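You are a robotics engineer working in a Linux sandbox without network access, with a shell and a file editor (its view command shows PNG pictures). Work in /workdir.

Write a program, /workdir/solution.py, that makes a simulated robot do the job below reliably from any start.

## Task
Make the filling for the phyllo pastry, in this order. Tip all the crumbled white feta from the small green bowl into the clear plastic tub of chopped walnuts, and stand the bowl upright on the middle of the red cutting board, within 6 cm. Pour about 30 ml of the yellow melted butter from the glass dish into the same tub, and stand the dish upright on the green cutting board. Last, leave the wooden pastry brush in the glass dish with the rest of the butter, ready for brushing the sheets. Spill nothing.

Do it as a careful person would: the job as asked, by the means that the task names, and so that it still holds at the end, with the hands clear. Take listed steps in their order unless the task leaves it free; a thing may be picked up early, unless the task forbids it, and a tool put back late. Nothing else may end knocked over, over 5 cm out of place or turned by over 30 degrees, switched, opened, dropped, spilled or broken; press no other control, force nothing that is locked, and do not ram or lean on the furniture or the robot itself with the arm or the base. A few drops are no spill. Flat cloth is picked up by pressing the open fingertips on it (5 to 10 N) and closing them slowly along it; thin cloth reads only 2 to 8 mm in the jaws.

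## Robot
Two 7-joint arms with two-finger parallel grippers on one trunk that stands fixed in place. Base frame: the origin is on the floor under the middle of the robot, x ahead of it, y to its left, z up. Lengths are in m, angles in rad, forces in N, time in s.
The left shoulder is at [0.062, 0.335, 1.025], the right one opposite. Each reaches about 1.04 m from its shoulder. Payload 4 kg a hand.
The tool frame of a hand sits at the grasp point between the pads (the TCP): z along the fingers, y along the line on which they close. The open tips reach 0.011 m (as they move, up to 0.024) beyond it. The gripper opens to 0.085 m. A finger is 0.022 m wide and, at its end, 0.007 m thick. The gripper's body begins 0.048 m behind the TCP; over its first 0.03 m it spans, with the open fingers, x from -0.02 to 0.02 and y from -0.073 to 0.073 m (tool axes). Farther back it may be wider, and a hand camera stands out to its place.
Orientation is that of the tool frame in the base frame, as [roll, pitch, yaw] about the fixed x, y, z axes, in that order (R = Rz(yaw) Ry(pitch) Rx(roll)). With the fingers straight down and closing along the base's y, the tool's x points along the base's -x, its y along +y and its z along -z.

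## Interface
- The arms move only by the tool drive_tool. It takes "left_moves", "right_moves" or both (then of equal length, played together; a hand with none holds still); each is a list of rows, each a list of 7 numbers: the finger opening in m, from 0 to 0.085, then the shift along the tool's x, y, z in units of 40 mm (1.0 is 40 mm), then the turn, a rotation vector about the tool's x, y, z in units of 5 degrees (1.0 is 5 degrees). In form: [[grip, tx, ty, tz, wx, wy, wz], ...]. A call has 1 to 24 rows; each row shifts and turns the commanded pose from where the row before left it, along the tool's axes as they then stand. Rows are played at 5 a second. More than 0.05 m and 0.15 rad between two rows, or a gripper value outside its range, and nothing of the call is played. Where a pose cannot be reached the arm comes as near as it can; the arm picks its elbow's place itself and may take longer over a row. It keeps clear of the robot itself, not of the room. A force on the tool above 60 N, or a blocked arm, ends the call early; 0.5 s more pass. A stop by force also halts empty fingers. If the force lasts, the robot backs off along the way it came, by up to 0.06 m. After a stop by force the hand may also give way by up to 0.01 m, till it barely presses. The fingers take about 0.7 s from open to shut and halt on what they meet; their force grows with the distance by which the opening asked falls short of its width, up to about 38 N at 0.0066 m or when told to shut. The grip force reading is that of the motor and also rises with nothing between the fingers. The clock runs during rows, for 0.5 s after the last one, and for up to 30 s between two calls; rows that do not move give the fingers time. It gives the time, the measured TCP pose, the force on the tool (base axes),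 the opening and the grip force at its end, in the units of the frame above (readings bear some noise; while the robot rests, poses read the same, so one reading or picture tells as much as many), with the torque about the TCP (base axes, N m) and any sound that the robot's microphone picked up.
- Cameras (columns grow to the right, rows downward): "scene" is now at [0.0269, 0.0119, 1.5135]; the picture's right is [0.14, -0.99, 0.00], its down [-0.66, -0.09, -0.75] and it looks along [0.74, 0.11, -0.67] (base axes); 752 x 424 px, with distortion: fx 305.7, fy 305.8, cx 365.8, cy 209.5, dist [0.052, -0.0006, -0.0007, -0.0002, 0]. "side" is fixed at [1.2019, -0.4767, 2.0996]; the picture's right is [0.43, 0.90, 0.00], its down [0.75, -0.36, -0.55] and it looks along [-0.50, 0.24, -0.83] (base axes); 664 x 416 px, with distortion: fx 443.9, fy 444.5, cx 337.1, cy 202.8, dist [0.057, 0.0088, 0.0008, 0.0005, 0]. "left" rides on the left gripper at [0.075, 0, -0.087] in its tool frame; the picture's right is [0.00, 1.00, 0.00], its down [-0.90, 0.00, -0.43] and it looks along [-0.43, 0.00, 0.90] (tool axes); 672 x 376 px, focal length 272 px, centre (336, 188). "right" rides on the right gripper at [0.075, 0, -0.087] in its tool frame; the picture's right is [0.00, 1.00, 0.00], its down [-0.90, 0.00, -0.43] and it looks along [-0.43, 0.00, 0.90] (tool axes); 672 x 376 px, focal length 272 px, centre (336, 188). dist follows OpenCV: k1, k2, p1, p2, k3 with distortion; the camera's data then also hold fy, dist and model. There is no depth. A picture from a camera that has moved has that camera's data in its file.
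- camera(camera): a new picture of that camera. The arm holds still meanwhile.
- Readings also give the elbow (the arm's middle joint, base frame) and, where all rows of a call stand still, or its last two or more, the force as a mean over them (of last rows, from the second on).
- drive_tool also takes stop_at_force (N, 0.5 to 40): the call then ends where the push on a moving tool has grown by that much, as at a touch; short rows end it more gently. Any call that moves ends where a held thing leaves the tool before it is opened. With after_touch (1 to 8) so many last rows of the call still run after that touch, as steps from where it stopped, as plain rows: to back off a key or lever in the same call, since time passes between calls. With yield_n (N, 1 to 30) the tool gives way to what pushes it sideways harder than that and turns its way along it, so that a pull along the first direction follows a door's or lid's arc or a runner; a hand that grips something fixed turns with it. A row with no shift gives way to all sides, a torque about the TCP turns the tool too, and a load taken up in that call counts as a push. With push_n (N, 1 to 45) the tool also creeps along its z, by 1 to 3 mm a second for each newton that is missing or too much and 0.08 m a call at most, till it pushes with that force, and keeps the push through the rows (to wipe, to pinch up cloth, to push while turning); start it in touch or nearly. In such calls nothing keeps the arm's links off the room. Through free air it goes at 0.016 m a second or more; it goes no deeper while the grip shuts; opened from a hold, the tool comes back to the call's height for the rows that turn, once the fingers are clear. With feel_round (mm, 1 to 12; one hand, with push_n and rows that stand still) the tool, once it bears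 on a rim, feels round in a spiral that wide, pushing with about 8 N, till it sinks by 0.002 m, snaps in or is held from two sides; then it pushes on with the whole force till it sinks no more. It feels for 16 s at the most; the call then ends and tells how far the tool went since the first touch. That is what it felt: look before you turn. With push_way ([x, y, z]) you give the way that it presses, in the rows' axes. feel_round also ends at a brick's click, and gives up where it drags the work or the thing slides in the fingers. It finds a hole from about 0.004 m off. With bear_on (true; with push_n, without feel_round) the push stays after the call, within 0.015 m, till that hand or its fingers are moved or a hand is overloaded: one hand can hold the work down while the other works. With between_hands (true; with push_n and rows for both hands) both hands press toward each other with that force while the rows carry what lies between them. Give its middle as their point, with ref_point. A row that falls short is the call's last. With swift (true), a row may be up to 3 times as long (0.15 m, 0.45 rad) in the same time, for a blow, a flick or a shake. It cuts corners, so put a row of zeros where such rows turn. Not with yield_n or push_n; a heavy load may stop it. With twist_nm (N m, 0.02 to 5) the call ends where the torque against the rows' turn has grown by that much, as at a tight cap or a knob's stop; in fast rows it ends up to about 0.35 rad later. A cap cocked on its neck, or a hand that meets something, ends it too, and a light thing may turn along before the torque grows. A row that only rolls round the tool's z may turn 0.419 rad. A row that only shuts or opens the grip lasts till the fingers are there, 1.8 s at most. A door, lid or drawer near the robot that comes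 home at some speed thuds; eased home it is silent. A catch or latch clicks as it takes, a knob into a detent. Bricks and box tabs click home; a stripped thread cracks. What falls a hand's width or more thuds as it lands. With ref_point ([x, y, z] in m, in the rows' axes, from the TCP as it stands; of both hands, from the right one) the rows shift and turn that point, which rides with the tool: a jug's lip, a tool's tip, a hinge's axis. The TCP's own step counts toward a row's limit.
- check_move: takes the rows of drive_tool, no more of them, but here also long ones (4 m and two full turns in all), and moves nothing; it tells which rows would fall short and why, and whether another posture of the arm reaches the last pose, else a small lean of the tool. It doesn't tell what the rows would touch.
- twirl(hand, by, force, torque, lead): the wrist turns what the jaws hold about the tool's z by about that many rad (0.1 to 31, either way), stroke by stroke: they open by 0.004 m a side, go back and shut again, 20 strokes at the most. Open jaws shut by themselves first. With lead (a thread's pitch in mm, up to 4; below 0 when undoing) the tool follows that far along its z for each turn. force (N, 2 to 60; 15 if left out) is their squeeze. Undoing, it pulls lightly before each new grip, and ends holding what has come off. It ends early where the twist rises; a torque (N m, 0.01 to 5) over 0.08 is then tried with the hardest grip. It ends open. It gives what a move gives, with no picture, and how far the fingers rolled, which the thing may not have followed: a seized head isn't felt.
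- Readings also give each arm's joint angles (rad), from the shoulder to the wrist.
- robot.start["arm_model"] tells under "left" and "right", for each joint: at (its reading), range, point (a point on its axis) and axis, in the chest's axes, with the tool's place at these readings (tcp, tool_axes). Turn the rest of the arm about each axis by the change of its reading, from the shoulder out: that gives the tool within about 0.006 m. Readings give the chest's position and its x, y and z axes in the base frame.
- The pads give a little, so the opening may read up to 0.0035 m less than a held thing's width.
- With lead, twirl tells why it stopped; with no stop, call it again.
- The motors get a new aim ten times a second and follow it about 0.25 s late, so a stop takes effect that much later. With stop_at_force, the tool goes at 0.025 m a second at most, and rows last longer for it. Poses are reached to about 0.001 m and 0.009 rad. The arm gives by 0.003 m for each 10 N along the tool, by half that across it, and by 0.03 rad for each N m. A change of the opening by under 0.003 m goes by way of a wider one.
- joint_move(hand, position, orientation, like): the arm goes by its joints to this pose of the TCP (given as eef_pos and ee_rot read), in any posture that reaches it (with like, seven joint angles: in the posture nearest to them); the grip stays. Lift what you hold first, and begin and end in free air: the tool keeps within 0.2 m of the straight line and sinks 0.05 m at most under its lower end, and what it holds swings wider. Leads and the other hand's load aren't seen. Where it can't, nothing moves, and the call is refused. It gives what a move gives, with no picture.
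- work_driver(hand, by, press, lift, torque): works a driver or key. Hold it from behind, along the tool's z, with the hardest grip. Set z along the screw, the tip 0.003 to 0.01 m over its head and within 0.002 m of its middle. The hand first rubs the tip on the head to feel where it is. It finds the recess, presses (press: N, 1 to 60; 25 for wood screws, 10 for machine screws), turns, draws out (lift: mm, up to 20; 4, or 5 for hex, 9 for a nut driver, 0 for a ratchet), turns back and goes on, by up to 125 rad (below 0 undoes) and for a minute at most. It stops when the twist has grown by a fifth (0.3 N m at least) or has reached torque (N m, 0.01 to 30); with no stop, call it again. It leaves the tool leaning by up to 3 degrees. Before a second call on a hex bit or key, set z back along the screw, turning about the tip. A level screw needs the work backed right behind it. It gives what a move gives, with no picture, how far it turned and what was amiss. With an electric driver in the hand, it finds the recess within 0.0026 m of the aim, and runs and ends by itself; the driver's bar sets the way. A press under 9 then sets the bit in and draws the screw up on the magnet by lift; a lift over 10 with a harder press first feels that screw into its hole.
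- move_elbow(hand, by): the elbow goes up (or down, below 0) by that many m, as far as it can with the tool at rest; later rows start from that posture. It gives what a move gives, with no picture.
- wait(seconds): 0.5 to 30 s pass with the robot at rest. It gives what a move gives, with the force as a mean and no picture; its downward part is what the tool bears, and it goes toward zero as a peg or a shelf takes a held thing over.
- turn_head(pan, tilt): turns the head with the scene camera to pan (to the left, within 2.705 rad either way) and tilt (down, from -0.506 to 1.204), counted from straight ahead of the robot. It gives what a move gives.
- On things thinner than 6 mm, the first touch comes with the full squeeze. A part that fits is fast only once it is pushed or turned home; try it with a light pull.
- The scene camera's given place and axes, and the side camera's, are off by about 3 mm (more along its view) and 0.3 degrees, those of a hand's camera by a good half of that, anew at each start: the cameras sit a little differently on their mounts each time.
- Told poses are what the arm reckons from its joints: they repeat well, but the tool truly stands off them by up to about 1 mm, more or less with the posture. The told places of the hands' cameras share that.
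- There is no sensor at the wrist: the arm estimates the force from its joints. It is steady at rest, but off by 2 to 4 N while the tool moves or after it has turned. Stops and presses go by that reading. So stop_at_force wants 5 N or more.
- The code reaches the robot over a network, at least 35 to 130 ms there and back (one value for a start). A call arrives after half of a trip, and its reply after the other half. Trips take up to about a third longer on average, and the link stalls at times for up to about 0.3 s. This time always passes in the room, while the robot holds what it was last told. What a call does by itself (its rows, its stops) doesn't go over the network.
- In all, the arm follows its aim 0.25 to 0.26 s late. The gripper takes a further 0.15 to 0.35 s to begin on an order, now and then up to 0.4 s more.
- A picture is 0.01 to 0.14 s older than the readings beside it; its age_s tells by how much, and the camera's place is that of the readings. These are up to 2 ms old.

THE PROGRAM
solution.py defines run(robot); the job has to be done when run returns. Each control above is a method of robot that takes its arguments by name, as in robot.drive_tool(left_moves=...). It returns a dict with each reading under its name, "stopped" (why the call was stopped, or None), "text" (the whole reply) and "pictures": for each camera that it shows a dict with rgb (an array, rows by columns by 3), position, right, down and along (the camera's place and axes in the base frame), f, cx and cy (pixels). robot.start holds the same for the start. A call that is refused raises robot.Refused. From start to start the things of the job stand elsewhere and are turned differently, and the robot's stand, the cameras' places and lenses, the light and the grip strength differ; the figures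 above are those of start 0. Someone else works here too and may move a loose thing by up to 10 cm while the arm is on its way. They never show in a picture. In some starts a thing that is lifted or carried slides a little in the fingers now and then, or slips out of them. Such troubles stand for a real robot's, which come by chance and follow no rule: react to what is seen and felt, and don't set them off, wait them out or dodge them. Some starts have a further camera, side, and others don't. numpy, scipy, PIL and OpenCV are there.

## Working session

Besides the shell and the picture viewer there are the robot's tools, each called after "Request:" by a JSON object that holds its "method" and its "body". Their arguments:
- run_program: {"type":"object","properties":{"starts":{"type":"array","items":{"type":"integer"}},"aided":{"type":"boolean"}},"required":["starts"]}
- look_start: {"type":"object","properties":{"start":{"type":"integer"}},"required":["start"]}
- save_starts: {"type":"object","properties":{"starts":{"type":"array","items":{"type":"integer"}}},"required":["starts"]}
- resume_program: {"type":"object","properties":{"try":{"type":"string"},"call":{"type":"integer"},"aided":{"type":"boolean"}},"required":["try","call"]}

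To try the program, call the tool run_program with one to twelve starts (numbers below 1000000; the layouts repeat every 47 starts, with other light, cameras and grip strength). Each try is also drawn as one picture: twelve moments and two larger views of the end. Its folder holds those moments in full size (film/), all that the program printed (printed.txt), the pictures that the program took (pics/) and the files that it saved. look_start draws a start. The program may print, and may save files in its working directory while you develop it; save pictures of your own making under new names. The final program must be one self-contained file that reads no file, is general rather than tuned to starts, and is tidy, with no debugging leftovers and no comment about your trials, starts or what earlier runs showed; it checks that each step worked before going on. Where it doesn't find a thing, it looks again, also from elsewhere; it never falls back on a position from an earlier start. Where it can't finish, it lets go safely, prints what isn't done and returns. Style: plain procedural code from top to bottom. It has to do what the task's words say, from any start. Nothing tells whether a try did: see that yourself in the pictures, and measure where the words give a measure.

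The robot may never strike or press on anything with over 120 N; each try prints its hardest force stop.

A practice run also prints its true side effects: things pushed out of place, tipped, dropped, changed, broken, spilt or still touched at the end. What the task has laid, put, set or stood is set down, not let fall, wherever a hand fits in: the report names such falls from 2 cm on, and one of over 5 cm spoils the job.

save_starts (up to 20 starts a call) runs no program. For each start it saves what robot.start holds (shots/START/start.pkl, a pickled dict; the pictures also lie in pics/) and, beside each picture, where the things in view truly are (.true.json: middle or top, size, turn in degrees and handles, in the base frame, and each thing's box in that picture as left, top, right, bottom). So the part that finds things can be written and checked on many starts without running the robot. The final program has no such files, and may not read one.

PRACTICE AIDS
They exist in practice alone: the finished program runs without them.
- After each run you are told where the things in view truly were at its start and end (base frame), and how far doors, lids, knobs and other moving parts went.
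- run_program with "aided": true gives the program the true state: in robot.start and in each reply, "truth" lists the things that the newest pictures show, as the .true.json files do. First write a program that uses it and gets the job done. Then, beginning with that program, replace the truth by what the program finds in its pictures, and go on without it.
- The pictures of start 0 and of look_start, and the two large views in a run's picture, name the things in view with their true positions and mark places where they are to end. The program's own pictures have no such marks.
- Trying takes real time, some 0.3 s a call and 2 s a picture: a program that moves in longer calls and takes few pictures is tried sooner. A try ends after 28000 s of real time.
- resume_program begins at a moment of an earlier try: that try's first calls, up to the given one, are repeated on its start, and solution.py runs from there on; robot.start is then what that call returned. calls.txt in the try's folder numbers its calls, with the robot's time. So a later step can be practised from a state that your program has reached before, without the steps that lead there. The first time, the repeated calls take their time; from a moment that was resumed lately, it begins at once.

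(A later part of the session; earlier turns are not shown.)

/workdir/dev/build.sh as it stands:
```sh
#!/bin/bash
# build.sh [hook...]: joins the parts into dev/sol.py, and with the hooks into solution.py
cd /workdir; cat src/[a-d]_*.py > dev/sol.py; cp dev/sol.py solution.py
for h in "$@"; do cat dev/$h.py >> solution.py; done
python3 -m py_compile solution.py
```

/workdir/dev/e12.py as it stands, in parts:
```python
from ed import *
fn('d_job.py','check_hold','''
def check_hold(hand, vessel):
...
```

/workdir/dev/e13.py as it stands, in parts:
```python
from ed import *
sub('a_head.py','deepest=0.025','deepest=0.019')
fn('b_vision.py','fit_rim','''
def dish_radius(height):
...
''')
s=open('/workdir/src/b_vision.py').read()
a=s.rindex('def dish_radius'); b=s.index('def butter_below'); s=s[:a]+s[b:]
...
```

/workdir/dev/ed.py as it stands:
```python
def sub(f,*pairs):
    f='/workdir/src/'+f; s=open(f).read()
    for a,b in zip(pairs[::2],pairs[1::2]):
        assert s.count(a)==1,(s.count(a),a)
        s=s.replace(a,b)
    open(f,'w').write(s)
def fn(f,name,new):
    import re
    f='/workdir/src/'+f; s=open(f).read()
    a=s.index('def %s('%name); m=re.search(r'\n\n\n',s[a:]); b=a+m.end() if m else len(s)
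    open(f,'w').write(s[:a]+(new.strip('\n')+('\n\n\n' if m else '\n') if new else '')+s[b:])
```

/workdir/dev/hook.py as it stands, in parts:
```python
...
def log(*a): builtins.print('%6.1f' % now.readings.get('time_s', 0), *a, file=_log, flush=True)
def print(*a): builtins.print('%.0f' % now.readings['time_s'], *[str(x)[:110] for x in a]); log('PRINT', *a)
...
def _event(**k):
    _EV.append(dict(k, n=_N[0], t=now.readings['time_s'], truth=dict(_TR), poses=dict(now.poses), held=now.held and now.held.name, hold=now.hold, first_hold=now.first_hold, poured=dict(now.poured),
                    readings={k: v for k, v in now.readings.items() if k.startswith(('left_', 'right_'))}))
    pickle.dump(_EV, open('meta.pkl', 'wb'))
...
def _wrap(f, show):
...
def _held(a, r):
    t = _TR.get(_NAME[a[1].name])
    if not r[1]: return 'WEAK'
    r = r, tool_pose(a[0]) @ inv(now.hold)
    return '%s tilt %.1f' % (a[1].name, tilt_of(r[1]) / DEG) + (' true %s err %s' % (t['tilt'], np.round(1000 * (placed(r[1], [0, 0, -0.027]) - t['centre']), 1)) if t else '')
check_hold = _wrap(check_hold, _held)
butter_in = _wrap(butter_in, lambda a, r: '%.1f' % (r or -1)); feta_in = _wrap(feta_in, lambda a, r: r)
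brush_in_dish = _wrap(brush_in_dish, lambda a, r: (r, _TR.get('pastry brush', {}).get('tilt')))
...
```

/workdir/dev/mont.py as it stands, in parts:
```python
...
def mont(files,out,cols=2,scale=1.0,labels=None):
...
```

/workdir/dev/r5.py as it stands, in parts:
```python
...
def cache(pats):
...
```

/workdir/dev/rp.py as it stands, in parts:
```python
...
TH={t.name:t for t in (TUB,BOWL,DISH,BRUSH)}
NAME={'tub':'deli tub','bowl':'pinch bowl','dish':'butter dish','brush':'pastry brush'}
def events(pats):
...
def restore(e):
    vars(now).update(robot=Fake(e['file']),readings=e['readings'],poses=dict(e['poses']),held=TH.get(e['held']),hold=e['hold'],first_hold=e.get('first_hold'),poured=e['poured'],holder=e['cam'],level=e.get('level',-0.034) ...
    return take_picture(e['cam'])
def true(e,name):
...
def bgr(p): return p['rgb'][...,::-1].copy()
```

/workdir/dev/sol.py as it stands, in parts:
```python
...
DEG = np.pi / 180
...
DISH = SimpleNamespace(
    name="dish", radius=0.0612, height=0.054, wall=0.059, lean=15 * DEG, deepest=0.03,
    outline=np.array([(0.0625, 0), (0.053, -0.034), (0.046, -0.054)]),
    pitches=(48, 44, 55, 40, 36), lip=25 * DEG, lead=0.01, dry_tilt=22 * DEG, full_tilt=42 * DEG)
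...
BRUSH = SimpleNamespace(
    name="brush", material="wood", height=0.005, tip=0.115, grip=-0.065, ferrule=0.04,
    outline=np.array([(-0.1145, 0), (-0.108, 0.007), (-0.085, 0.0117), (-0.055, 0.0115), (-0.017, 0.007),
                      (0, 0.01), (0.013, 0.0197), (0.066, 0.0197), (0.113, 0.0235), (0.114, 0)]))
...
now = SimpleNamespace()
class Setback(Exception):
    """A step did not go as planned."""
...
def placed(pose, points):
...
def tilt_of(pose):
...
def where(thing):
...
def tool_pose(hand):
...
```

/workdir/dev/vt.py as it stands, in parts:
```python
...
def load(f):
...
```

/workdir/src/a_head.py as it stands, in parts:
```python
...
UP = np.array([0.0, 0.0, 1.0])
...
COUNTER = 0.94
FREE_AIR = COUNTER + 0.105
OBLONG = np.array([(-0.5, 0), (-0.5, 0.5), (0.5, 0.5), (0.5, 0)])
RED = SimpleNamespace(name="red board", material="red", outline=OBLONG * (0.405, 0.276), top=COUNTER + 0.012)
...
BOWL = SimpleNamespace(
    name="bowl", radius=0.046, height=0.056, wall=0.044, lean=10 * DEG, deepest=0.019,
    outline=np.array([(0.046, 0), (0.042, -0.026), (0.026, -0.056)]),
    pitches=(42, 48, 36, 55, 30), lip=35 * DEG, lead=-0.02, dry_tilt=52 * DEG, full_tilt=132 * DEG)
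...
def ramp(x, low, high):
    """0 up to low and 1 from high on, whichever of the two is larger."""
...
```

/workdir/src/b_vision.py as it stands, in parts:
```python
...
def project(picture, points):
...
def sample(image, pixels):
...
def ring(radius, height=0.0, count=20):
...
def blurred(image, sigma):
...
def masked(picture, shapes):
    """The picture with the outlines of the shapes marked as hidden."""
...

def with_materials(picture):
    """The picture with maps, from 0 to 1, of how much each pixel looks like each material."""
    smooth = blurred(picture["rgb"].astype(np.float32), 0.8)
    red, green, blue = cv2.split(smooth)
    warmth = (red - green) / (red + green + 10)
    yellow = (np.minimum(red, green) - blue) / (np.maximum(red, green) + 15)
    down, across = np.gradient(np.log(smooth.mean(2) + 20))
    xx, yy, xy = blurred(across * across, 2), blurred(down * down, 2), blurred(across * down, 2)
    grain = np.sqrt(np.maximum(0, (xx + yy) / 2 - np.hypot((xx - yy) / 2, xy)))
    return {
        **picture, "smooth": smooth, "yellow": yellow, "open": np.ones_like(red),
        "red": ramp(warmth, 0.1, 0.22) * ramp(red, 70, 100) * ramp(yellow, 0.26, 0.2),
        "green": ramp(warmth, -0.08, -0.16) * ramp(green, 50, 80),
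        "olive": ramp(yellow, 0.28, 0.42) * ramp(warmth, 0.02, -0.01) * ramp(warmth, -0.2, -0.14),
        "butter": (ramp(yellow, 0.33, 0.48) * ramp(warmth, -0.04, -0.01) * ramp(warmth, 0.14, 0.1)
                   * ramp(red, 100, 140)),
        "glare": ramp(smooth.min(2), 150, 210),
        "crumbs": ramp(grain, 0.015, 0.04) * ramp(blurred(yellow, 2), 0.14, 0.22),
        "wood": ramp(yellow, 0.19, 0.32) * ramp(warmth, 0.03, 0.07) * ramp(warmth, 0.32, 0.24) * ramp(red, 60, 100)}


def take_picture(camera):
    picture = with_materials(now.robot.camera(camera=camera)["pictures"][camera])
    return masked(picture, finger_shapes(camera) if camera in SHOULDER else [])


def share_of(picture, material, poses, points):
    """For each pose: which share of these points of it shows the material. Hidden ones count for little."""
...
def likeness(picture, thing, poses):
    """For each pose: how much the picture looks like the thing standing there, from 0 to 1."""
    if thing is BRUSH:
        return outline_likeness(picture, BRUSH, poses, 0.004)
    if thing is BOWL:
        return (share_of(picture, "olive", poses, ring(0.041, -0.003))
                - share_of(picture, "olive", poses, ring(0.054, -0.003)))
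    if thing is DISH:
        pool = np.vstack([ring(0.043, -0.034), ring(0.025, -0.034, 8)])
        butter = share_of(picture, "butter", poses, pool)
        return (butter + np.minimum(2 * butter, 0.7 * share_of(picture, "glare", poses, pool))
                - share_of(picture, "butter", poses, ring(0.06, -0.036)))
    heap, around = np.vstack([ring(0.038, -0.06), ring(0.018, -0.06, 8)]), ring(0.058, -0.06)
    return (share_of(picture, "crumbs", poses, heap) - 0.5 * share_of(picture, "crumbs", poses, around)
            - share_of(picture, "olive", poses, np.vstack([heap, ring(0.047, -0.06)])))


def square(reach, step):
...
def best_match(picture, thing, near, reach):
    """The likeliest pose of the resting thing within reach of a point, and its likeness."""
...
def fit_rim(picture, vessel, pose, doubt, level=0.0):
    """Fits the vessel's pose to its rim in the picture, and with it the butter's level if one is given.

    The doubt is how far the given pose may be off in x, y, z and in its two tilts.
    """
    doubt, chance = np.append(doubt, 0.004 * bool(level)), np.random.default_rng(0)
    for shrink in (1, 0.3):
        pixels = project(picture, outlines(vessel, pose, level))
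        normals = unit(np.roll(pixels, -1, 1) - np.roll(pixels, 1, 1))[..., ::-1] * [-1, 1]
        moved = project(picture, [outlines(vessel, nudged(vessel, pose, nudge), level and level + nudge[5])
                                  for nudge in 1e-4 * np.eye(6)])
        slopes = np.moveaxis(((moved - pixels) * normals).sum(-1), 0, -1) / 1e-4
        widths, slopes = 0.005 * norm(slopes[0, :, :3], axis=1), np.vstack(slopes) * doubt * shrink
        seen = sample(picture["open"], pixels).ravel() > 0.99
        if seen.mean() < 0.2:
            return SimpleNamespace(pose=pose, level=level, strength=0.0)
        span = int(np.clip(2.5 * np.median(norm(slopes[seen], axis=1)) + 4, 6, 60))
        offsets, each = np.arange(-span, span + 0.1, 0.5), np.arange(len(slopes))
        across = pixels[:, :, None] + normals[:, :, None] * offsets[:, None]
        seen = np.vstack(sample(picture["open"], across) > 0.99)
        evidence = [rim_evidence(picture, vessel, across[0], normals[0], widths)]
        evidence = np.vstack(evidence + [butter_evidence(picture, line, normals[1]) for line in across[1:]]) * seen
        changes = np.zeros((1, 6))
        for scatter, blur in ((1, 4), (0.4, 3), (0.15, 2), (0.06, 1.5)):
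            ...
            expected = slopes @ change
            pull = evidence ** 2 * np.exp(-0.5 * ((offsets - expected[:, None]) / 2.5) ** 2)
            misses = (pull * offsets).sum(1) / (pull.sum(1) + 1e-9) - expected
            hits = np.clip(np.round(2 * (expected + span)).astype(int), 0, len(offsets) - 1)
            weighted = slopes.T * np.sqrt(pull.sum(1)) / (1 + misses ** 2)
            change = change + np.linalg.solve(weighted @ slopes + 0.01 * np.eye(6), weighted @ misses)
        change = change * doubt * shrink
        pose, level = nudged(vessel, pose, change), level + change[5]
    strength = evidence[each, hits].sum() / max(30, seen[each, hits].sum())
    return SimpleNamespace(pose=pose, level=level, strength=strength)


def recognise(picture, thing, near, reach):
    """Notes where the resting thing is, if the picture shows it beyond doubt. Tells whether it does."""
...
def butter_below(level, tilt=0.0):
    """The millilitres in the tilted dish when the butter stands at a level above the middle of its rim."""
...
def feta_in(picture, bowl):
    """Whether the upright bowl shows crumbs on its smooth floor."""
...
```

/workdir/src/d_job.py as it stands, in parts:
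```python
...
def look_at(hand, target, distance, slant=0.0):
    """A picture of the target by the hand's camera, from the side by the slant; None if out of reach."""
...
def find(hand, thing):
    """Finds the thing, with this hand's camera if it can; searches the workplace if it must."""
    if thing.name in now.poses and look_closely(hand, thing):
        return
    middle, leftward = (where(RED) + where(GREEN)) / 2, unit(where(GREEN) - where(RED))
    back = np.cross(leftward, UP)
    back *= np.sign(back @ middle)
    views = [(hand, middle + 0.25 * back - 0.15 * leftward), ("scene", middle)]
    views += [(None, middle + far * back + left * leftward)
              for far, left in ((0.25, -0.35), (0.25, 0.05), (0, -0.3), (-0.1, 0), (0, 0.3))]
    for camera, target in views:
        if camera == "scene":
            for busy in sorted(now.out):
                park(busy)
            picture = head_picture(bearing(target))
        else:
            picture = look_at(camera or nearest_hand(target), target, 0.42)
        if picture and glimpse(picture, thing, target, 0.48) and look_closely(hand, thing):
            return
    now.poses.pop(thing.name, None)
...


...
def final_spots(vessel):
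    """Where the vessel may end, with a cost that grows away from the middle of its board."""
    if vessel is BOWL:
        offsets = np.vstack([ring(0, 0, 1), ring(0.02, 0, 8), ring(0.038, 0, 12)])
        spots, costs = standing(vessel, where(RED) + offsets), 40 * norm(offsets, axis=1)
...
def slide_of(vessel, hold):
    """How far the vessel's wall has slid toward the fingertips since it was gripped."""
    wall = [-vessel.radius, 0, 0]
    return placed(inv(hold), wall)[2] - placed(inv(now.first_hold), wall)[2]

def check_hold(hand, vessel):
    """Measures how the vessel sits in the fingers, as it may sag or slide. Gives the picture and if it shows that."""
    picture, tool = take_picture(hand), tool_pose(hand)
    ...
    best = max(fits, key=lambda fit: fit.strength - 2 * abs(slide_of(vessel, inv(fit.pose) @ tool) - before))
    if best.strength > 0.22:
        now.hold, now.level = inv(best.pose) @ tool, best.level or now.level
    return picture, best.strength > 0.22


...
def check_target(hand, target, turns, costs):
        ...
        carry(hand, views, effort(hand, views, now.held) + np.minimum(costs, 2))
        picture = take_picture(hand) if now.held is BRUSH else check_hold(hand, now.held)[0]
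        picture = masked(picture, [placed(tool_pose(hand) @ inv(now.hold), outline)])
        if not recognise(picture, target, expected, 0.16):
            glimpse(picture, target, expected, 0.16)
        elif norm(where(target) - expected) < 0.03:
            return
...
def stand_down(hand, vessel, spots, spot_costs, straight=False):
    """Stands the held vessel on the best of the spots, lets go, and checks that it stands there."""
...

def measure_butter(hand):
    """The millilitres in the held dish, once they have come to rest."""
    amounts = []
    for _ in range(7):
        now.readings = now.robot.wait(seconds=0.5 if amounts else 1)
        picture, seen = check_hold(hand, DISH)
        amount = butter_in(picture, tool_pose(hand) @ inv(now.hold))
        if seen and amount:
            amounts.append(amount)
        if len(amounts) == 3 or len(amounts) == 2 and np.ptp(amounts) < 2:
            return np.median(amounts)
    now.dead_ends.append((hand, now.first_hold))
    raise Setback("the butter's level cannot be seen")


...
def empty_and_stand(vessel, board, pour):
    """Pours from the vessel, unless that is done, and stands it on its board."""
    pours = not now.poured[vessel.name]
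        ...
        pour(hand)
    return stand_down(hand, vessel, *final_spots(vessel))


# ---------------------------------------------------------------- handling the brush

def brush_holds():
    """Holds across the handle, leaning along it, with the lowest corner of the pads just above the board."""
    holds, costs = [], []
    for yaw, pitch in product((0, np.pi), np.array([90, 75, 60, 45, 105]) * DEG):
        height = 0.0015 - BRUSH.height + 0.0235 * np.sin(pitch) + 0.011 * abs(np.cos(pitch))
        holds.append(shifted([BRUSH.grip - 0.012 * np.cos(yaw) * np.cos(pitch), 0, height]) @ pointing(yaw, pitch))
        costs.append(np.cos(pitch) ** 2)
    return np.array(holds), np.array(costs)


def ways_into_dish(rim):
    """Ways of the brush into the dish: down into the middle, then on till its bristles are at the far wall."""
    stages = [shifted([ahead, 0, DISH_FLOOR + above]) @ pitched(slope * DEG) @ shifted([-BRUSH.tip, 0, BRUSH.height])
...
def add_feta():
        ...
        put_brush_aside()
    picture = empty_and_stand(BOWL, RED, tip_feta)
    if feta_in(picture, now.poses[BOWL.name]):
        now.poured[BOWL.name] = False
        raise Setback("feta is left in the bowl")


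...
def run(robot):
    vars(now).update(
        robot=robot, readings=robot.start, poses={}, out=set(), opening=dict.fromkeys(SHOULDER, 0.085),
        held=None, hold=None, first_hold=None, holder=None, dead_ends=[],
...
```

View /workdir/dev/m1.png

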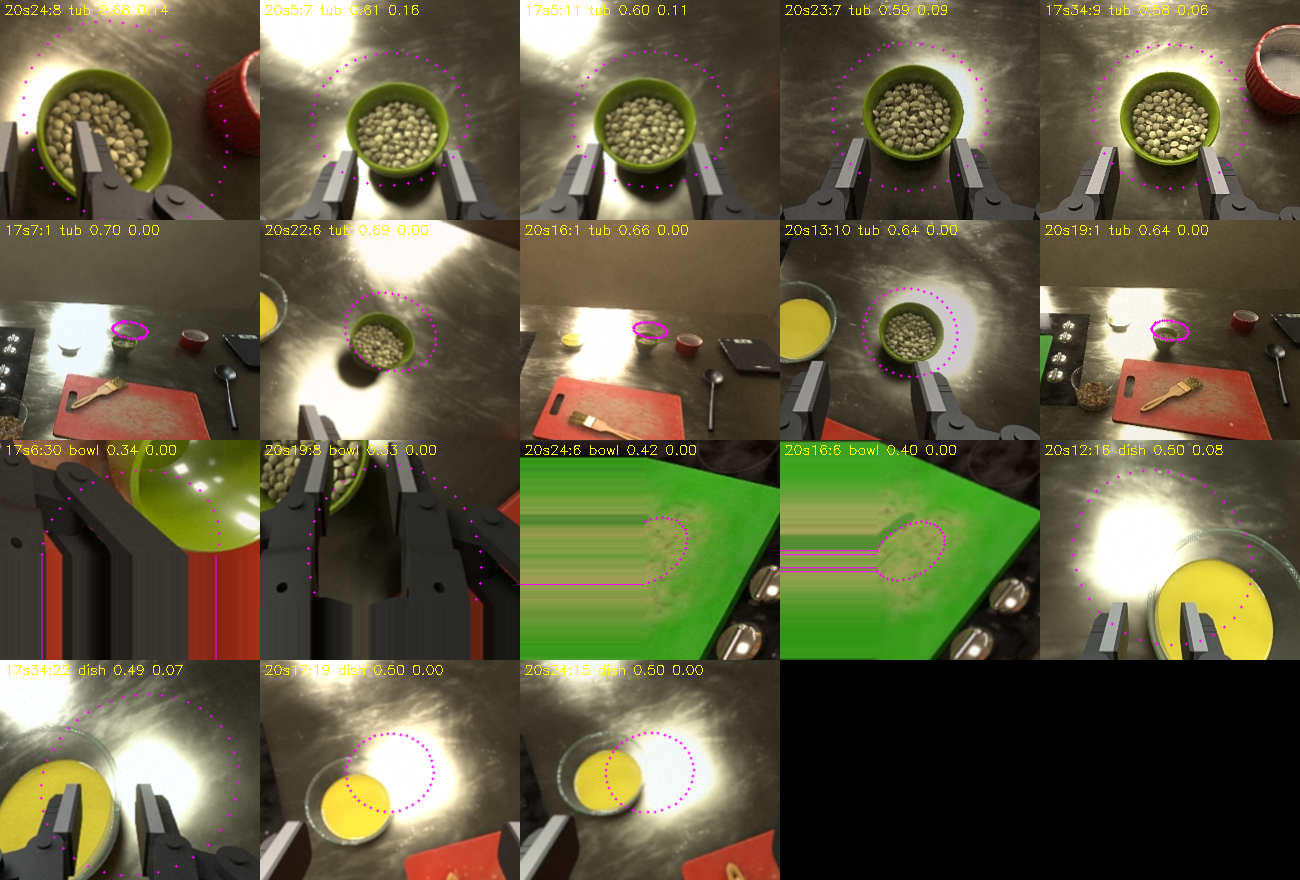

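```bash
cd /workdir/dev; cat > /tmp/e.py <<'EOF'
import sys; sys.path.insert(0,'/workdir/dev')
from ed import *
sub('b_vision.py','''- share_of(picture, "olive", poses, np.vstack([heap''','''- 2 * share_of(picture, "olive", poses, np.vstack([heap''')
EOF
python3 /tmp/e.py; ./build.sh; cat > f2.py <<'EOF'
"""likeness of true things under extreme casts"""
import os; os.environ['OMP_NUM_THREADS']=os.environ['OPENBLAS_NUM_THREADS']='1'
from rp import *
import rp,collections,multiprocessing as mp
cv2.setNumThreads(1)
def cast(rgb,hi=110,rad=0.15):
    s=cv2.resize(rgb,None,fx=.25,fy=.25,interpolation=cv2.INTER_AREA).reshape(-1,3).astype(float)
    s=s[(s.min(1)>30)&(s.max(1)<hi)]
    c=np.log(s[:,[0,2]]/s[:,[1]]); m=np.array([0.1,-0.32])
    for _ in range(4): k=norm(c-m,axis=1)<rad; m=np.median(c[k],0) if k.any() else m
    return m
E=[e for e in events(sys.argv[1:]) if e['f'] in('recognise','glimpse') and e['reach']!=0.2 and NAME[e['thing']] in e['truth']]
C=collections.defaultdict(list)
for e in E: C[e['run'],e['cam']].append(cast(load(e['file'])['rgb']))
TARGETS=[None,(-0.02,-0.22,1),(0.22,-0.40,1),(0.1,-0.5,1),(0.0,-0.4,1),(0.2,-0.2,1),(0.1,-0.31,0.8),(0.1,-0.31,1.25)]
def one(e):
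    out=[]; th=TH[e['thing']]
    for t in TARGETS:
        d=np.ones(3)
        if t: c=np.array(t[:2])-np.median(C[e['run'],e['cam']],0); d=np.exp([c[0],0,c[1]])*t[2]
        def ld(f): p=load(f); p['rgb']=np.where(p['rgb']>250,p['rgb'],np.clip(p['rgb']*d,0,255)).astype(np.uint8); return p
        rp.load=ld; p=restore(e); T=true(e,th.name)
        if e['held']: p=masked(p,[placed(tool_pose(e['cam'])@inv(now.hold),ring(0.03) * [4.5, 1, 1] if now.held is BRUSH else ring(now.held.radius + 0.005))])
        pose,s=best_match(p,th,e['near'],e['reach']); at=[BRUSH.grip*(th is BRUSH),0,0]
        out.append([100*s,1000*norm((placed(pose,at)-placed(T,at))[:2])])
    return out
with mp.Pool(2) as pool: A=np.array(pool.map(one,E))
kind=np.array([e['thing']+' '+('scene' if e['cam']=='scene' else e['f'][:5]) for e in E])
for k in sorted(set(kind)):
    a=A[kind==k]; print(k,len(a),'min',a[:,:,0].min(0).round(),'p10',np.percentile(a[:,:,0],10,axis=0).round(),'wrong',(a[:,:,1]>(12 if 'reco' in k else 50)).sum(0))
EOF
time python3 f2.py '017*' '020*' | sed 's/\. / /g; s/  */ /g'
```

```text
bowl glimp 21 min [82 58 47 79 69 29 70 72.] p10 [84 64 51 90 81 42 85 87.] wrong [ 0 6 21 0 1 2 0 0]
bowl recog 77 min [77 67 21 86 78 42 89 90.] p10 [90 73 32 90 82 50 91 91.] wrong [0 1 0 0 0 0 0 0]
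brush recog 122 min [59 39 64 53 43 19 51 49.] p10 [66 55 70 67 62 27 62 69.] wrong [0 1 0 0 2 4 0 1]
brush scene 22 min [20 3 33 40 15 4 17 24.] p10 [25 9 37 46 32 8 24 30.] wrong [ 1 3 0 0 1 11 1 0]
dish glimp 15 min [82 64 56 86 81 69 24 83.] p10 [84 67 62 87 85 77 72 84.] wrong [0 0 0 0 0 0 0 0]
dish recog 87 min [75 70 20 67 70 50 34 77.] p10 [82 80 36 81 81 59 71 83.] wrong [0 0 9 0 0 0 1 0]
tub recog 93 min [86 71 88 85 31 67 86 82.] p10 [93 88 92 92 49 74 94 91.] wrong [0 0 0 0 0 0 0 0]
tub scene 22 min [54 35 68 39 57 33 53 52.] p10 [72 80 70 69 69 36 79 74.] wrong [1 1 2 7 1 3 1 1]
real	5m3.010s
user	8m48.183s
sys	0m46.373s
```

```bash
cd /workdir/dev; cat > w3.py <<'EOF'
from rp import *
import collections
np.set_printoptions(precision=3)
S=collections.defaultdict(list)
for r in sorted(glob.glob('../runs/0[12][07]*')):
  for f in sorted(glob.glob(r+'/pics/*.png')):
    if '/000_' not in f: S[r,f.split('_')[-1]].append(blurred(cv2.imread(f)[...,::-1].astype(np.float32),0.8)[::4,::4].reshape(-1,3))
def cast(s,rads,hi):
    s=s[(s.min(1)>30)&(s.max(1)<hi)]; c=np.log(s/s[:,[1]]); m=np.array([0.1,0,-0.32])
    for rad in rads: m=np.median(np.vstack([m,c[norm(c-m,axis=1)<rad]]),0)
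    return m[[0,2]]
for rads,hi in(((.22,),110),((.22,),90),((.2,.12),110),((.2,.2),110),((.25,),110)):
    V={k:np.array([cast(s,rads,hi) for s in v]) for k,v in S.items() if len(v)>4}
    W={k:np.array([cast(s*np.exp([.1,0,-.1]),rads,hi) for s in v[:5]]) for k,v in S.items() if len(v)>4}
    print(rads,hi,'first',np.percentile([v[0]-np.median(v,0) for v in V.values()],[0,50,100],axis=0).T.ravel(),'running',np.percentile([np.median(v[:i],0)-np.median(v,0) for v in V.values() for i in range(2,len(v))],[0,50,100],axis=0).T.ravel(),'med',np.percentile([np.median(v,0) for v in V.values()],[0,50,100],axis=0).T.ravel(),'gain',np.median([W[k]-V[k][:5] for k in V],(0,1)))
EOF
python3 w3.py | sed 's/  */ /g'
```

```text
(0.22,) 110 first [-0.026 0.003 0.026 -0.084 -0.008 0.122] running [-0.021 -0. 0.027 -0.11 -0. 0.071] med [ 0.026 0.087 0.153 -0.362 -0.3 -0.235] gain [ 0.086 -0.064]
(0.22,) 90 first [-0.026 0.003 0.023 -0.091 -0.008 0.134] running [-0.019 -0. 0.025 -0.153 0. 0.08 ] med [ 0.029 0.09 0.158 -0.378 -0.306 -0.203] gain [ 0.086 -0.064]
(0.2, 0.12) 110 first [-0.028 0.002 0.025 -0.1 -0.016 0.108] running [-0.026 -0.001 0.022 -0.07 0. 0.04 ] med [ 0.027 0.089 0.159 -0.372 -0.302 -0.242] gain [ 0.094 -0.085]
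(0.2, 0.2) 110 first [-0.039 0.004 0.029 -0.093 -0.006 0.149] running [-0.023 -0. 0.019 -0.136 -0. 0.083] med [ 0.02 0.087 0.162 -0.367 -0.301 -0.21 ] gain [ 0.095 -0.087]
(0.25,) 110 first [-0.024 0.003 0.022 -0.063 -0.012 0.137] running [-0.021 -0. 0.022 -0.114 -0. 0.086] med [ 0.023 0.085 0.149 -0.335 -0.293 -0.22 ] gain [ 0.09 -0.074]
```

```bash
cd /workdir/dev; cat > /tmp/e.py <<'EOF'
import sys; sys.path.insert(0,'/workdir/dev')
from ed import *
sub('a_head.py','FREE_AIR = ','COUNTER_TINT = np.array([0.1, 0, -0.33])\nFREE_AIR = ')
sub('b_vision.py','def with_materials(picture):','''def balanced(camera, image):
    """The image without the camera's colour cast, as that has shown on the dark counter so far."""
    colours = image[::4, ::4].reshape(-1, 3)
    colours = colours[(colours.min(1) > 30) & (colours.max(1) < 110)]
    tints, tint = np.log(colours / colours[:, [1]]), COUNTER_TINT
    for spread in (0.2, 0.12):
        tint = np.median([tint, *tints[norm(tints - tint, axis=1) < spread]], 0)
    now.tints.setdefault(camera, []).append(tint)
    return np.float32(image * np.exp((COUNTER_TINT - np.median(now.tints[camera], 0)) * ramp(image, 255, 200)))


def with_materials(camera, picture):''','smooth = blurred(picture["rgb"].astype(np.float32), 0.8)','smooth = balanced(camera, blurred(np.float32(picture["rgb"]), 0.8))',
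'with_materials(now.robot','with_materials(camera, now.robot','ramp(red, 100, 140)','ramp(red, 80, 120)')
sub('d_job.py','''    views = [(hand, middle + 0.25 * back - 0.15 * leftward), ("scene", middle)]
''','''    views = [(hand, where(RED) if thing is BRUSH else middle + 0.25 * back - 0.15 * leftward), ("scene", middle)]
''','poses={}, out=set(),','poses={}, tints={}, out=set(),','ring(0.02, 0, 8), ring(0.038, 0, 12)','ring(0.015, 0, 8), ring(0.03, 0, 12)')
EOF
python3 /tmp/e.py; ./build.sh; sed -i "s/holder=e\['cam'\],/holder=e['cam'],tints={k:list(v) for k,v in e.get('tints',{}).items()},/" rp.py; cat > r6.py <<'EOF'
from rp import *
ims=[];lab=[];done=set()
for e in events(sys.argv[1:]):
    if e['poured']['dish'] and e['f']=='recognise' and e['thing']=='bowl' and e['reach']!=0.04 and e['run'] not in done:
        done.add(e['run']); p=restore(e); im=bgr(p); u=project(p,where(BOWL)-0.02*UP); ims.append(cv2.resize(cv2.getRectSubPix(im,(150,150),(float(u[0]),float(u[1]))),None,fx=1.6,fy=1.6,interpolation=cv2.INTER_CUBIC)); lab.append(e['id'])
mont(ims,'m1.png',6,1,lab)
EOF
python3 r6.py '020*' '017*'
```

```text
(no output)
```

View /workdir/dev/m1.png

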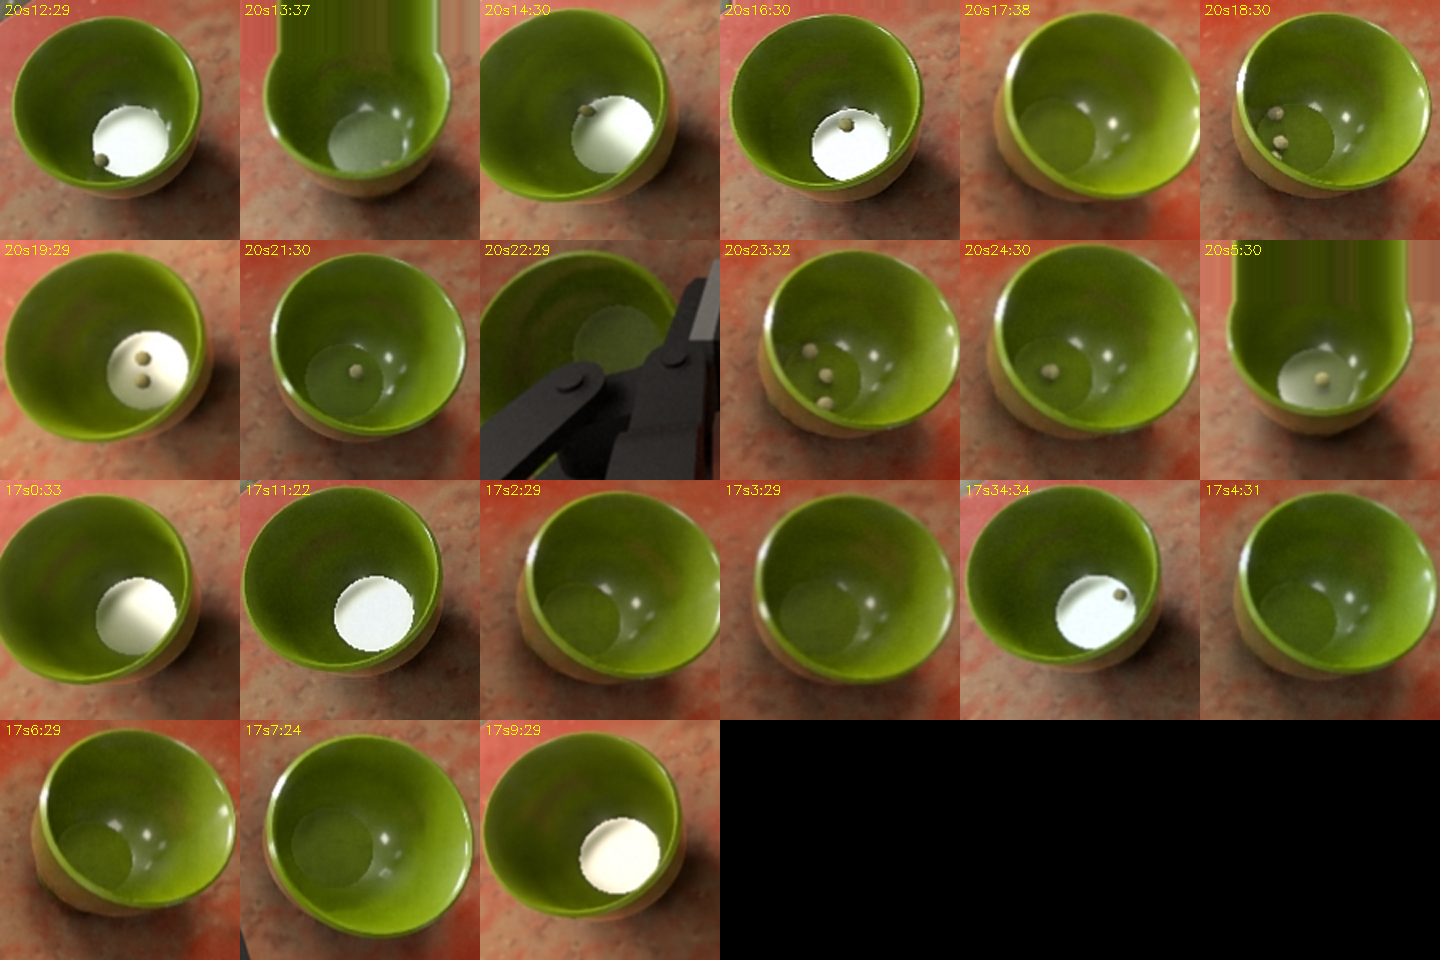

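```bash
cd /workdir/dev; cat > r9.py <<'EOF'
from rp import *
def blob(picture,bowl,r=0.018,q=25):
    spots = square(0.02, 0.001)
    spots = placed(bowl, spots[norm(spots, axis=1) < r] - 0.047 * UP)[:, None]
    shades = np.log(picture["smooth"] + 30)
    middles = sample(shades, project(picture, spots + ring(0.002, 0, 6))).mean(1, keepdims=True)
    around = project(picture, spots + ring(0.0065, 0, 16))
    return np.percentile(norm(sample(shades, around) - middles, axis=-1) * sample(picture["open"], around), q, axis=1).max()
done=set()
for e in events(sys.argv[1:]):
    if e['poured']['dish'] and e['f']=='recognise' and e['thing']=='bowl' and e['reach']!=0.04 and e['run'] not in done:
        done.add(e['run']); p=restore(e); ok=recognise(p,BOWL,where(BOWL),0.04)
        print(e['id'],ok,[round(100*blob(p,now.poses['bowl'],r,q)) for r in(0.018,0.02) for q in(15,30)])
EOF
python3 r9.py '020*' '017*'
```

```text
20s12:29 True [65, 106, 95, 108]
20s13:37 True [30, 40, 32, 49]
20s14:30 True [82, 96, 92, 113]
20s16:30 True [87, 92, 96, 108]
20s17:38 True [22, 40, 26, 40]
20s18:30 True [111, 115, 111, 115]
20s19:29 True [89, 93, 89, 93]
20s21:30 True [96, 97, 96, 97]
20s22:29 True [8, 10, 8, 10]
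20s23:32 True [104, 111, 104, 111]
20s24:30 True [89, 96, 89, 96]
20s5:30 True [32, 41, 38, 55]
17s0:33 True [24, 34, 62, 80]
17s11:22 True [17, 24, 73, 75]
17s2:29 True [24, 34, 25, 34]
17s3:29 True [9, 11, 15, 17]
17s34:34 True [43, 77, 79, 105]
17s4:31 True [25, 35, 26, 35]
17s6:29 True [28, 50, 29, 50]
17s7:24 True [9, 13, 12, 14]
17s9:29 True [23, 33, 71, 73]
```

```bash
cd /workdir/dev; cat > r9.py <<'EOF'
from rp import *
def blob(picture,bowl,r,q,h=-0.047):
    spots = square(0.022, 0.001)
    spots = placed(bowl, spots[norm(spots, axis=1) < r] +h * UP)[:, None]
    shades = np.log(picture["smooth"] + 30)
    R,G,B=cv2.split(picture['smooth']); warmth=(R-G)/(R+G+10); y=picture['yellow']
    feta=ramp(warmth,-0.04,-0.01)*ramp(y,0.12,0.2)
    inner=project(picture, spots + ring(0.002, 0, 6))
    middles = sample(shades, inner).mean(1, keepdims=True)
    around = project(picture, spots + ring(0.0065, 0, 16))
    s=np.percentile(norm(sample(shades, around) - middles, axis=-1) * sample(picture["open"], around), q, axis=1); i=s.argmax()
    return [round(100*x) for x in(s.max(),sample(warmth,inner)[i].mean(),sample(y,inner)[i].mean(),(s*sample(feta,inner).mean(1)).max())]
done=set()
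for e in events(sys.argv[1:]):
    if e['poured']['dish'] and e['f']=='recognise' and e['thing']=='bowl' and e['reach']!=0.04 and e['run'] not in done:
        done.add(e['run']); p=restore(e); ok=recognise(p,BOWL,where(BOWL),0.04)
        print(e['id'],ok,[blob(p,now.poses['bowl'],0.02,q) for q in(20,35)])
EOF
python3 r9.py '020*' '017*' '014*'
```

```text
20s12:29 True [[102, 1, 19, 96], [109, 1, 19, 105]]
20s13:37 True [[38, -3, 50, 16], [52, -3, 55, 23]]
20s14:30 True [[97, -5, 28, 15], [118, -5, 29, 18]]
20s16:30 True [[99, -3, 35, 77], [113, -3, 36, 86]]
20s17:38 True [[29, -5, 61, 14], [42, -4, 60, 16]]
20s18:30 True [[112, 4, 32, 112], [117, 4, 32, 117]]
20s19:29 True [[90, 5, 41, 90], [94, 5, 41, 94]]
20s21:30 True [[96, 4, 33, 96], [97, 4, 33, 97]]
20s22:29 True [[9, -5, 48, 1], [12, -4, 44, 3]]
20s23:32 True [[105, 3, 34, 105], [112, 3, 34, 112]]
20s24:30 True [[90, 4, 34, 90], [98, 3, 35, 98]]
20s5:30 True [[49, -5, 50, 28], [57, -3, 42, 43]]
17s0:33 True [[68, -3, 45, 35], [83, -2, 33, 42]]
17s11:22 True [[74, -1, 22, 21], [75, -1, 23, 22]]
17s2:29 True [[31, -5, 61, 14], [39, -5, 61, 17]]
17s3:29 True [[15, -6, 64, 0], [18, -7, 62, 0]]
17s34:34 True [[89, -4, 20, 45], [111, -4, 27, 78]]
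17s4:31 True [[30, -5, 58, 14], [37, -4, 61, 17]]
17s6:29 True [[34, -2, 53, 20], [53, -4, 55, 24]]
17s7:24 True [[13, -6, 58, 0], [15, -6, 59, 0]]
17s9:29 True [[78, -1, 34, 57], [79, -1, 34, 62]]
14s1:25 True [[41, -2, 61, 25], [47, -1, 63, 28]]
14s10:25 True [[67, 0, 38, 58], [74, 1, 36, 65]]
14s15:27 False [[17, -7, 50, 0], [20, -7, 50, 0]]
14s20:22 True [[32, -6, 57, 17], [45, -4, 59, 20]]
14s8:23 True [[33, -6, 55, 3], [40, -5, 62, 6]]
```

```bash
cd /workdir/dev; cat > /tmp/e.py <<'EOF'
import sys; sys.path.insert(0,'/workdir/dev')
from ed import *
sub('b_vision.py','''    strength = evidence[each, hits].sum() / max(30, seen[each, hits].sum())
    return SimpleNamespace(pose=pose, level=level, strength=strength)
''','''    found = evidence[each, hits].reshape(len(pixels), -1)
    now.shore = found[1:].sum()
    return SimpleNamespace(pose=pose, level=level * (found[1:].sum() > 4),
                           strength=found.sum() / max(30, seen[each, hits].sum()))
''','return SimpleNamespace(pose=pose, level=level, strength=0.0)','return SimpleNamespace(pose=pose, level=0.0, strength=0.0)',
'''    The doubt is how far the given pose may be off in x, y, z and in its two tilts.
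''','''    The doubt is how far the given pose may be off in x, y, z and in its two tilts.
    A level of 0 stands for none, also in the result if the butter's edge does not show.
''')
fn('b_vision.py','feta_in','''
def crumb_contrast(picture, floor):
    """By how much the clearest crumb-sized spot at one of the points is paler than what is round it."""
    paleness = np.log(picture["smooth"] + 30) @ np.float32([0.5, 0, 0.5])
    middles, around = [project(picture, floor[:, None] + ring(radius)) for radius in (0.002, 0.0065)]
    rises = sample(paleness, middles).mean(1, keepdims=True) - sample(paleness, around)
    return np.percentile(rises * sample(picture["open"], around), 20, axis=1).max()

''')
s=open('/workdir/src/b_vision.py').read().rstrip('\n')+'\n\n\n'; open('/workdir/src/b_vision.py','w').write(s)
sub('d_job.py','''Gives the picture and if it shows that."""''','''Gives the picture, and the fit or None."""''',
'''    if best.strength > 0.22:
        now.hold, now.level = inv(best.pose) @ tool, best.level or now.level
    return picture, best.strength > 0.22
''','''    if best.strength < 0.22:
        return picture, None
    now.hold, now.level = inv(best.pose) @ tool, best.level or now.level
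    return picture, best
''','''    picture = take_picture(hand)
    if not recognise(picture, vessel, goal[:3, 3], 0.04):
        raise Setback(f"the {vessel.name} is not where it was set down")
    return picture
''','''    if not recognise(take_picture(hand), vessel, goal[:3, 3], 0.04):
        raise Setback(f"the {vessel.name} is not where it was set down")
''','''    return stand_down(hand, vessel, *final_spots(vessel))
''','''    stand_down(hand, vessel, *final_spots(vessel))
    return hand


def feta_in_bowl(hand):
    """Whether crumbs are seen on the floor of the standing bowl, from a side where that does not glare."""
    floor = square(0.02, 0.001)
    floor = floor[norm(floor, axis=1) < 0.02] - 0.047 * UP
    for slant in (0, 0.4, -0.4):
        picture = look_at(hand, where(BOWL), 0.24, slant)
        if picture and recognise(picture, BOWL, where(BOWL), 0.04):
            if crumb_contrast(picture, where(BOWL) + floor) > 0.35:
                return True
            if share_of(picture, "olive", now.poses[BOWL.name][None], floor)[0] > 0.85:
                break
    return False
''','''and stands it on its board."""''','''and stands it on its board. Gives the hand that did so."""''',
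'''    picture = empty_and_stand(BOWL, RED, tip_feta)
    if feta_in(picture, now.poses[BOWL.name]):
        now.poured[BOWL.name] = False
        raise Setback("feta is left in the bowl")
''','''    if feta_in_bowl(empty_and_stand(BOWL, RED, tip_feta)):
        now.poured[BOWL.name] = False
        if feta_in_bowl(empty_and_stand(BOWL, RED, tip_feta)):
            print("Not done: tip out the last crumbs of feta.")
''')
fn('d_job.py','measure_butter','''
def measure_butter(hand):
    """The millilitres in the held dish, once they have come to rest."""
    amounts = []
    for _ in range(7):
        now.readings = now.robot.wait(seconds=0.5 if amounts else 1)
        fit = check_hold(hand, DISH)[1]
        if fit and fit.level:
            amounts.append(butter_below(fit.level * fit.pose[2, 2], tilt_of(fit.pose)))
        if len(amounts) == 5 or len(amounts) > 1 and np.ptp(amounts[-2:]) < 1.5:
            return np.median(amounts[-3:])
    now.dead_ends.append((hand, now.first_hold))
    raise Setback("the butter's level cannot be seen")
''')
s=open('hook.py').read()
s=s.replace("poured=dict(now.poured),","poured=dict(now.poured), level=now.level, tints={k: list(v) for k, v in now.tints.items()},")
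s=s.replace("""    r = r, tool_pose(a[0]) @ inv(now.hold)
    return '%s tilt %.1f' % (a[1].name, tilt_of(r[1]) / DEG) +""","""    f = r[1]; r = r, f.pose
    return '%s s %.2f slide %.0f V %.1f shore %.0f tilt %.1f' % (a[1].name, f.strength, 1000 * slide_of(a[1], now.hold), f.level and butter_below(f.level * f.pose[2, 2], tilt_of(f.pose)), getattr(now, 'shore', 0), tilt_of(r[1]) / DEG) +""")
s=s.replace("butter_in = _wrap(butter_in, lambda a, r: '%.1f' % (r or -1)); feta_in = _wrap(feta_in, lambda a, r: r)","crumb_contrast = _wrap(crumb_contrast, lambda a, r: '%.2f' % r); feta_in_bowl = _wrap(feta_in_bowl, lambda a, r: r)")
open('hook.py','w').write(s)
EOF
python3 /tmp/e.py; ./build.sh hook; cat > r10.py <<'EOF'
"""replays check_hold in sequence"""
import os; os.environ['OMP_NUM_THREADS']=os.environ['OPENBLAS_NUM_THREADS']='1'
from rp import *
from r5 import cache
import time,multiprocessing as mp
cv2.setNumThreads(1)
def one(E):
    o=E[0]['run'][1:].replace('_start','s'); fh=None; level=-0.034; tints={}; S=[]
    for e in E:
        restore(e); v=TH[e['args'][1]]; t=e['truth'][NAME[v.name]]
        if fh is not e['first_hold']: hold=fh=e['first_hold']
        vars(now).update(hold=hold,level=level,tints=tints); t0=time.time(); p,f=check_hold(e['cam'],v); hold,level=now.hold,now.level
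        if not f: o+=' WEAK'; continue
        err=1000*norm(placed(f.pose,[0,0,-0.027])-t['centre']); dt=tilt_of(f.pose)/DEG-t['tilt']
        S.append([v is DISH,err,abs(dt),f.strength*100,now.shore,time.time()-t0])
        if v is DISH and norm((np.array(t['centre'])-e['poses']['tub'][:3,3])[:2])<0.08: o+=(' [%.0f]' if t['tilt']>14 else ' %.0f')%(f.level and butter_below(f.level*f.pose[2,2],tilt_of(f.pose)))
        if err>5 or abs(dt)>3: o+=' <%s %s e%.0f t%.1f>'%(e['id'].split(':')[1],v.name,err,dt)
    return o,S
E=cache(sys.argv[1:]); runs=list(dict.fromkeys(e['run'] for e in E))
with mp.Pool(2) as pool: out=pool.map(one,[[e for e in E if e['run']==r] for r in runs])
print('\n'.join(o for o,_ in out)); S=np.vstack([s for _,s in out])
for d in(0,1): print(np.percentile(S[S[:,0]==d,1:],[0,5,50,95,100],axis=0).T)
EOF
time python3 r10.py '017*' '020*'
```

```text
17s0 <17 bowl e3 t4.2> 118 [104] 96 [85] <29 dish e5 t-0.7> 91
17s11 <10 bowl e4 t-3.2> 117 [101] 95
17s2 <13 bowl e6 t3.4> 119 [108] 102 [89] 87
17s3 121 [101] 104 [89] 94
17s34 <13 bowl e7 t5.0> <14 bowl e6 t1.0> 122 [97] 108 [92] 90
17s4 <15 bowl e5 t4.1> <16 bowl e3 t4.0> 121 [106] 110 [92] 95
17s5
17s6 <13 bowl e6 t4.7> <14 bowl e6 t3.9> 120 [100] 107 [93] 94
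17s7 <9 bowl e7 t2.4> 119 [105] 108 [96] 91
17s9 118 [103] 101 [88] 80
20s12 <12 bowl e6 t-0.9> <17 dish e7 t2.7> <18 dish e9 t2.6> 118 119 [107] <21 dish e6 t-1.0> 96 96 [86] <24 dish e6 t-0.9> 90 <25 dish e5 t-0.5> 90 <26 dish e5 t-0.4>
20s13 117 117 118 [103] 89 88 [75] 79 79 [72] 52 51
20s14 <9 bowl e8 t2.1> <11 bowl e8 t3.0> <12 bowl e6 t3.7> 119 119 [103] <22 dish e5 t-1.1> 97 97 [82] 88 89
20s16 <9 bowl e7 t4.3> <11 bowl e1 t3.4> 117 115 [100] 93 92 [82] 84 84
20s17 123 123 [101] 109 110 [88] 100 100 [81] 92 92 92
20s18 <11 bowl e4 t4.0> <12 bowl e2 t3.6> <18 dish e7 t2.7> <19 dish e6 t1.2> 121 121 [102] <22 dish e6 t-0.3> 103 104 [88] 92 <26 dish e5 t0.6> 92 <27 dish e5 t0.5> <28 dish e6 t0.8>
20s19 123 123 [102] <21 dish e6 t-1.5> 104 105 [87] <24 dish e7 t-2.0> 92 92
20s21 <9 bowl e5 t3.1> 121 120 [104] 100 101 [84] 91 92
20s22 <11 bowl e3 t3.5> 119 119 [102] 103 103 [81] 93 93
20s23 <11 bowl e2 t3.1> <18 dish e5 t-0.5> <19 dish e6 t-0.8> 117 118 [104] 97 <23 dish e7 t1.9> 99 <24 dish e7 t1.8> 98 <25 dish e7 t1.8> [82] <26 dish e6 t-0.8> 78 <27 dish e8 t0.8> 79 <28 dish e7 t0.7> 79 <29 dish e8 t0.8>
20s24 <18 dish e2 t3.5> 118 120 [104] 103 103 [84] 92 92
20s5 <11 bowl e5 t3.8> 122 122 [106] 101 101 [89] 87 88
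[[ 0.5  0.9  2.8  6.8  8. ]
 [ 0.1  0.2  1.3  4.1  5. ]
 [61.6 64.1 68.8 75.  77.4]
 [ 0.   0.   0.   0.   0. ]
 [ 0.2  0.2  0.3  0.3  0.5]]
[[ 0.9  1.6  3.   6.4  9.2]
 [ 0.   0.   0.6  1.8  3.5]
 [36.6 44.1 59.1 68.5 71. ]
 [ 5.  15.4 35.1 42.7 44.1]
 [ 0.3  0.3  0.5  0.6  0.7]]
real	1m7.773s
user	2m9.637s
sys	0m1.593s
```

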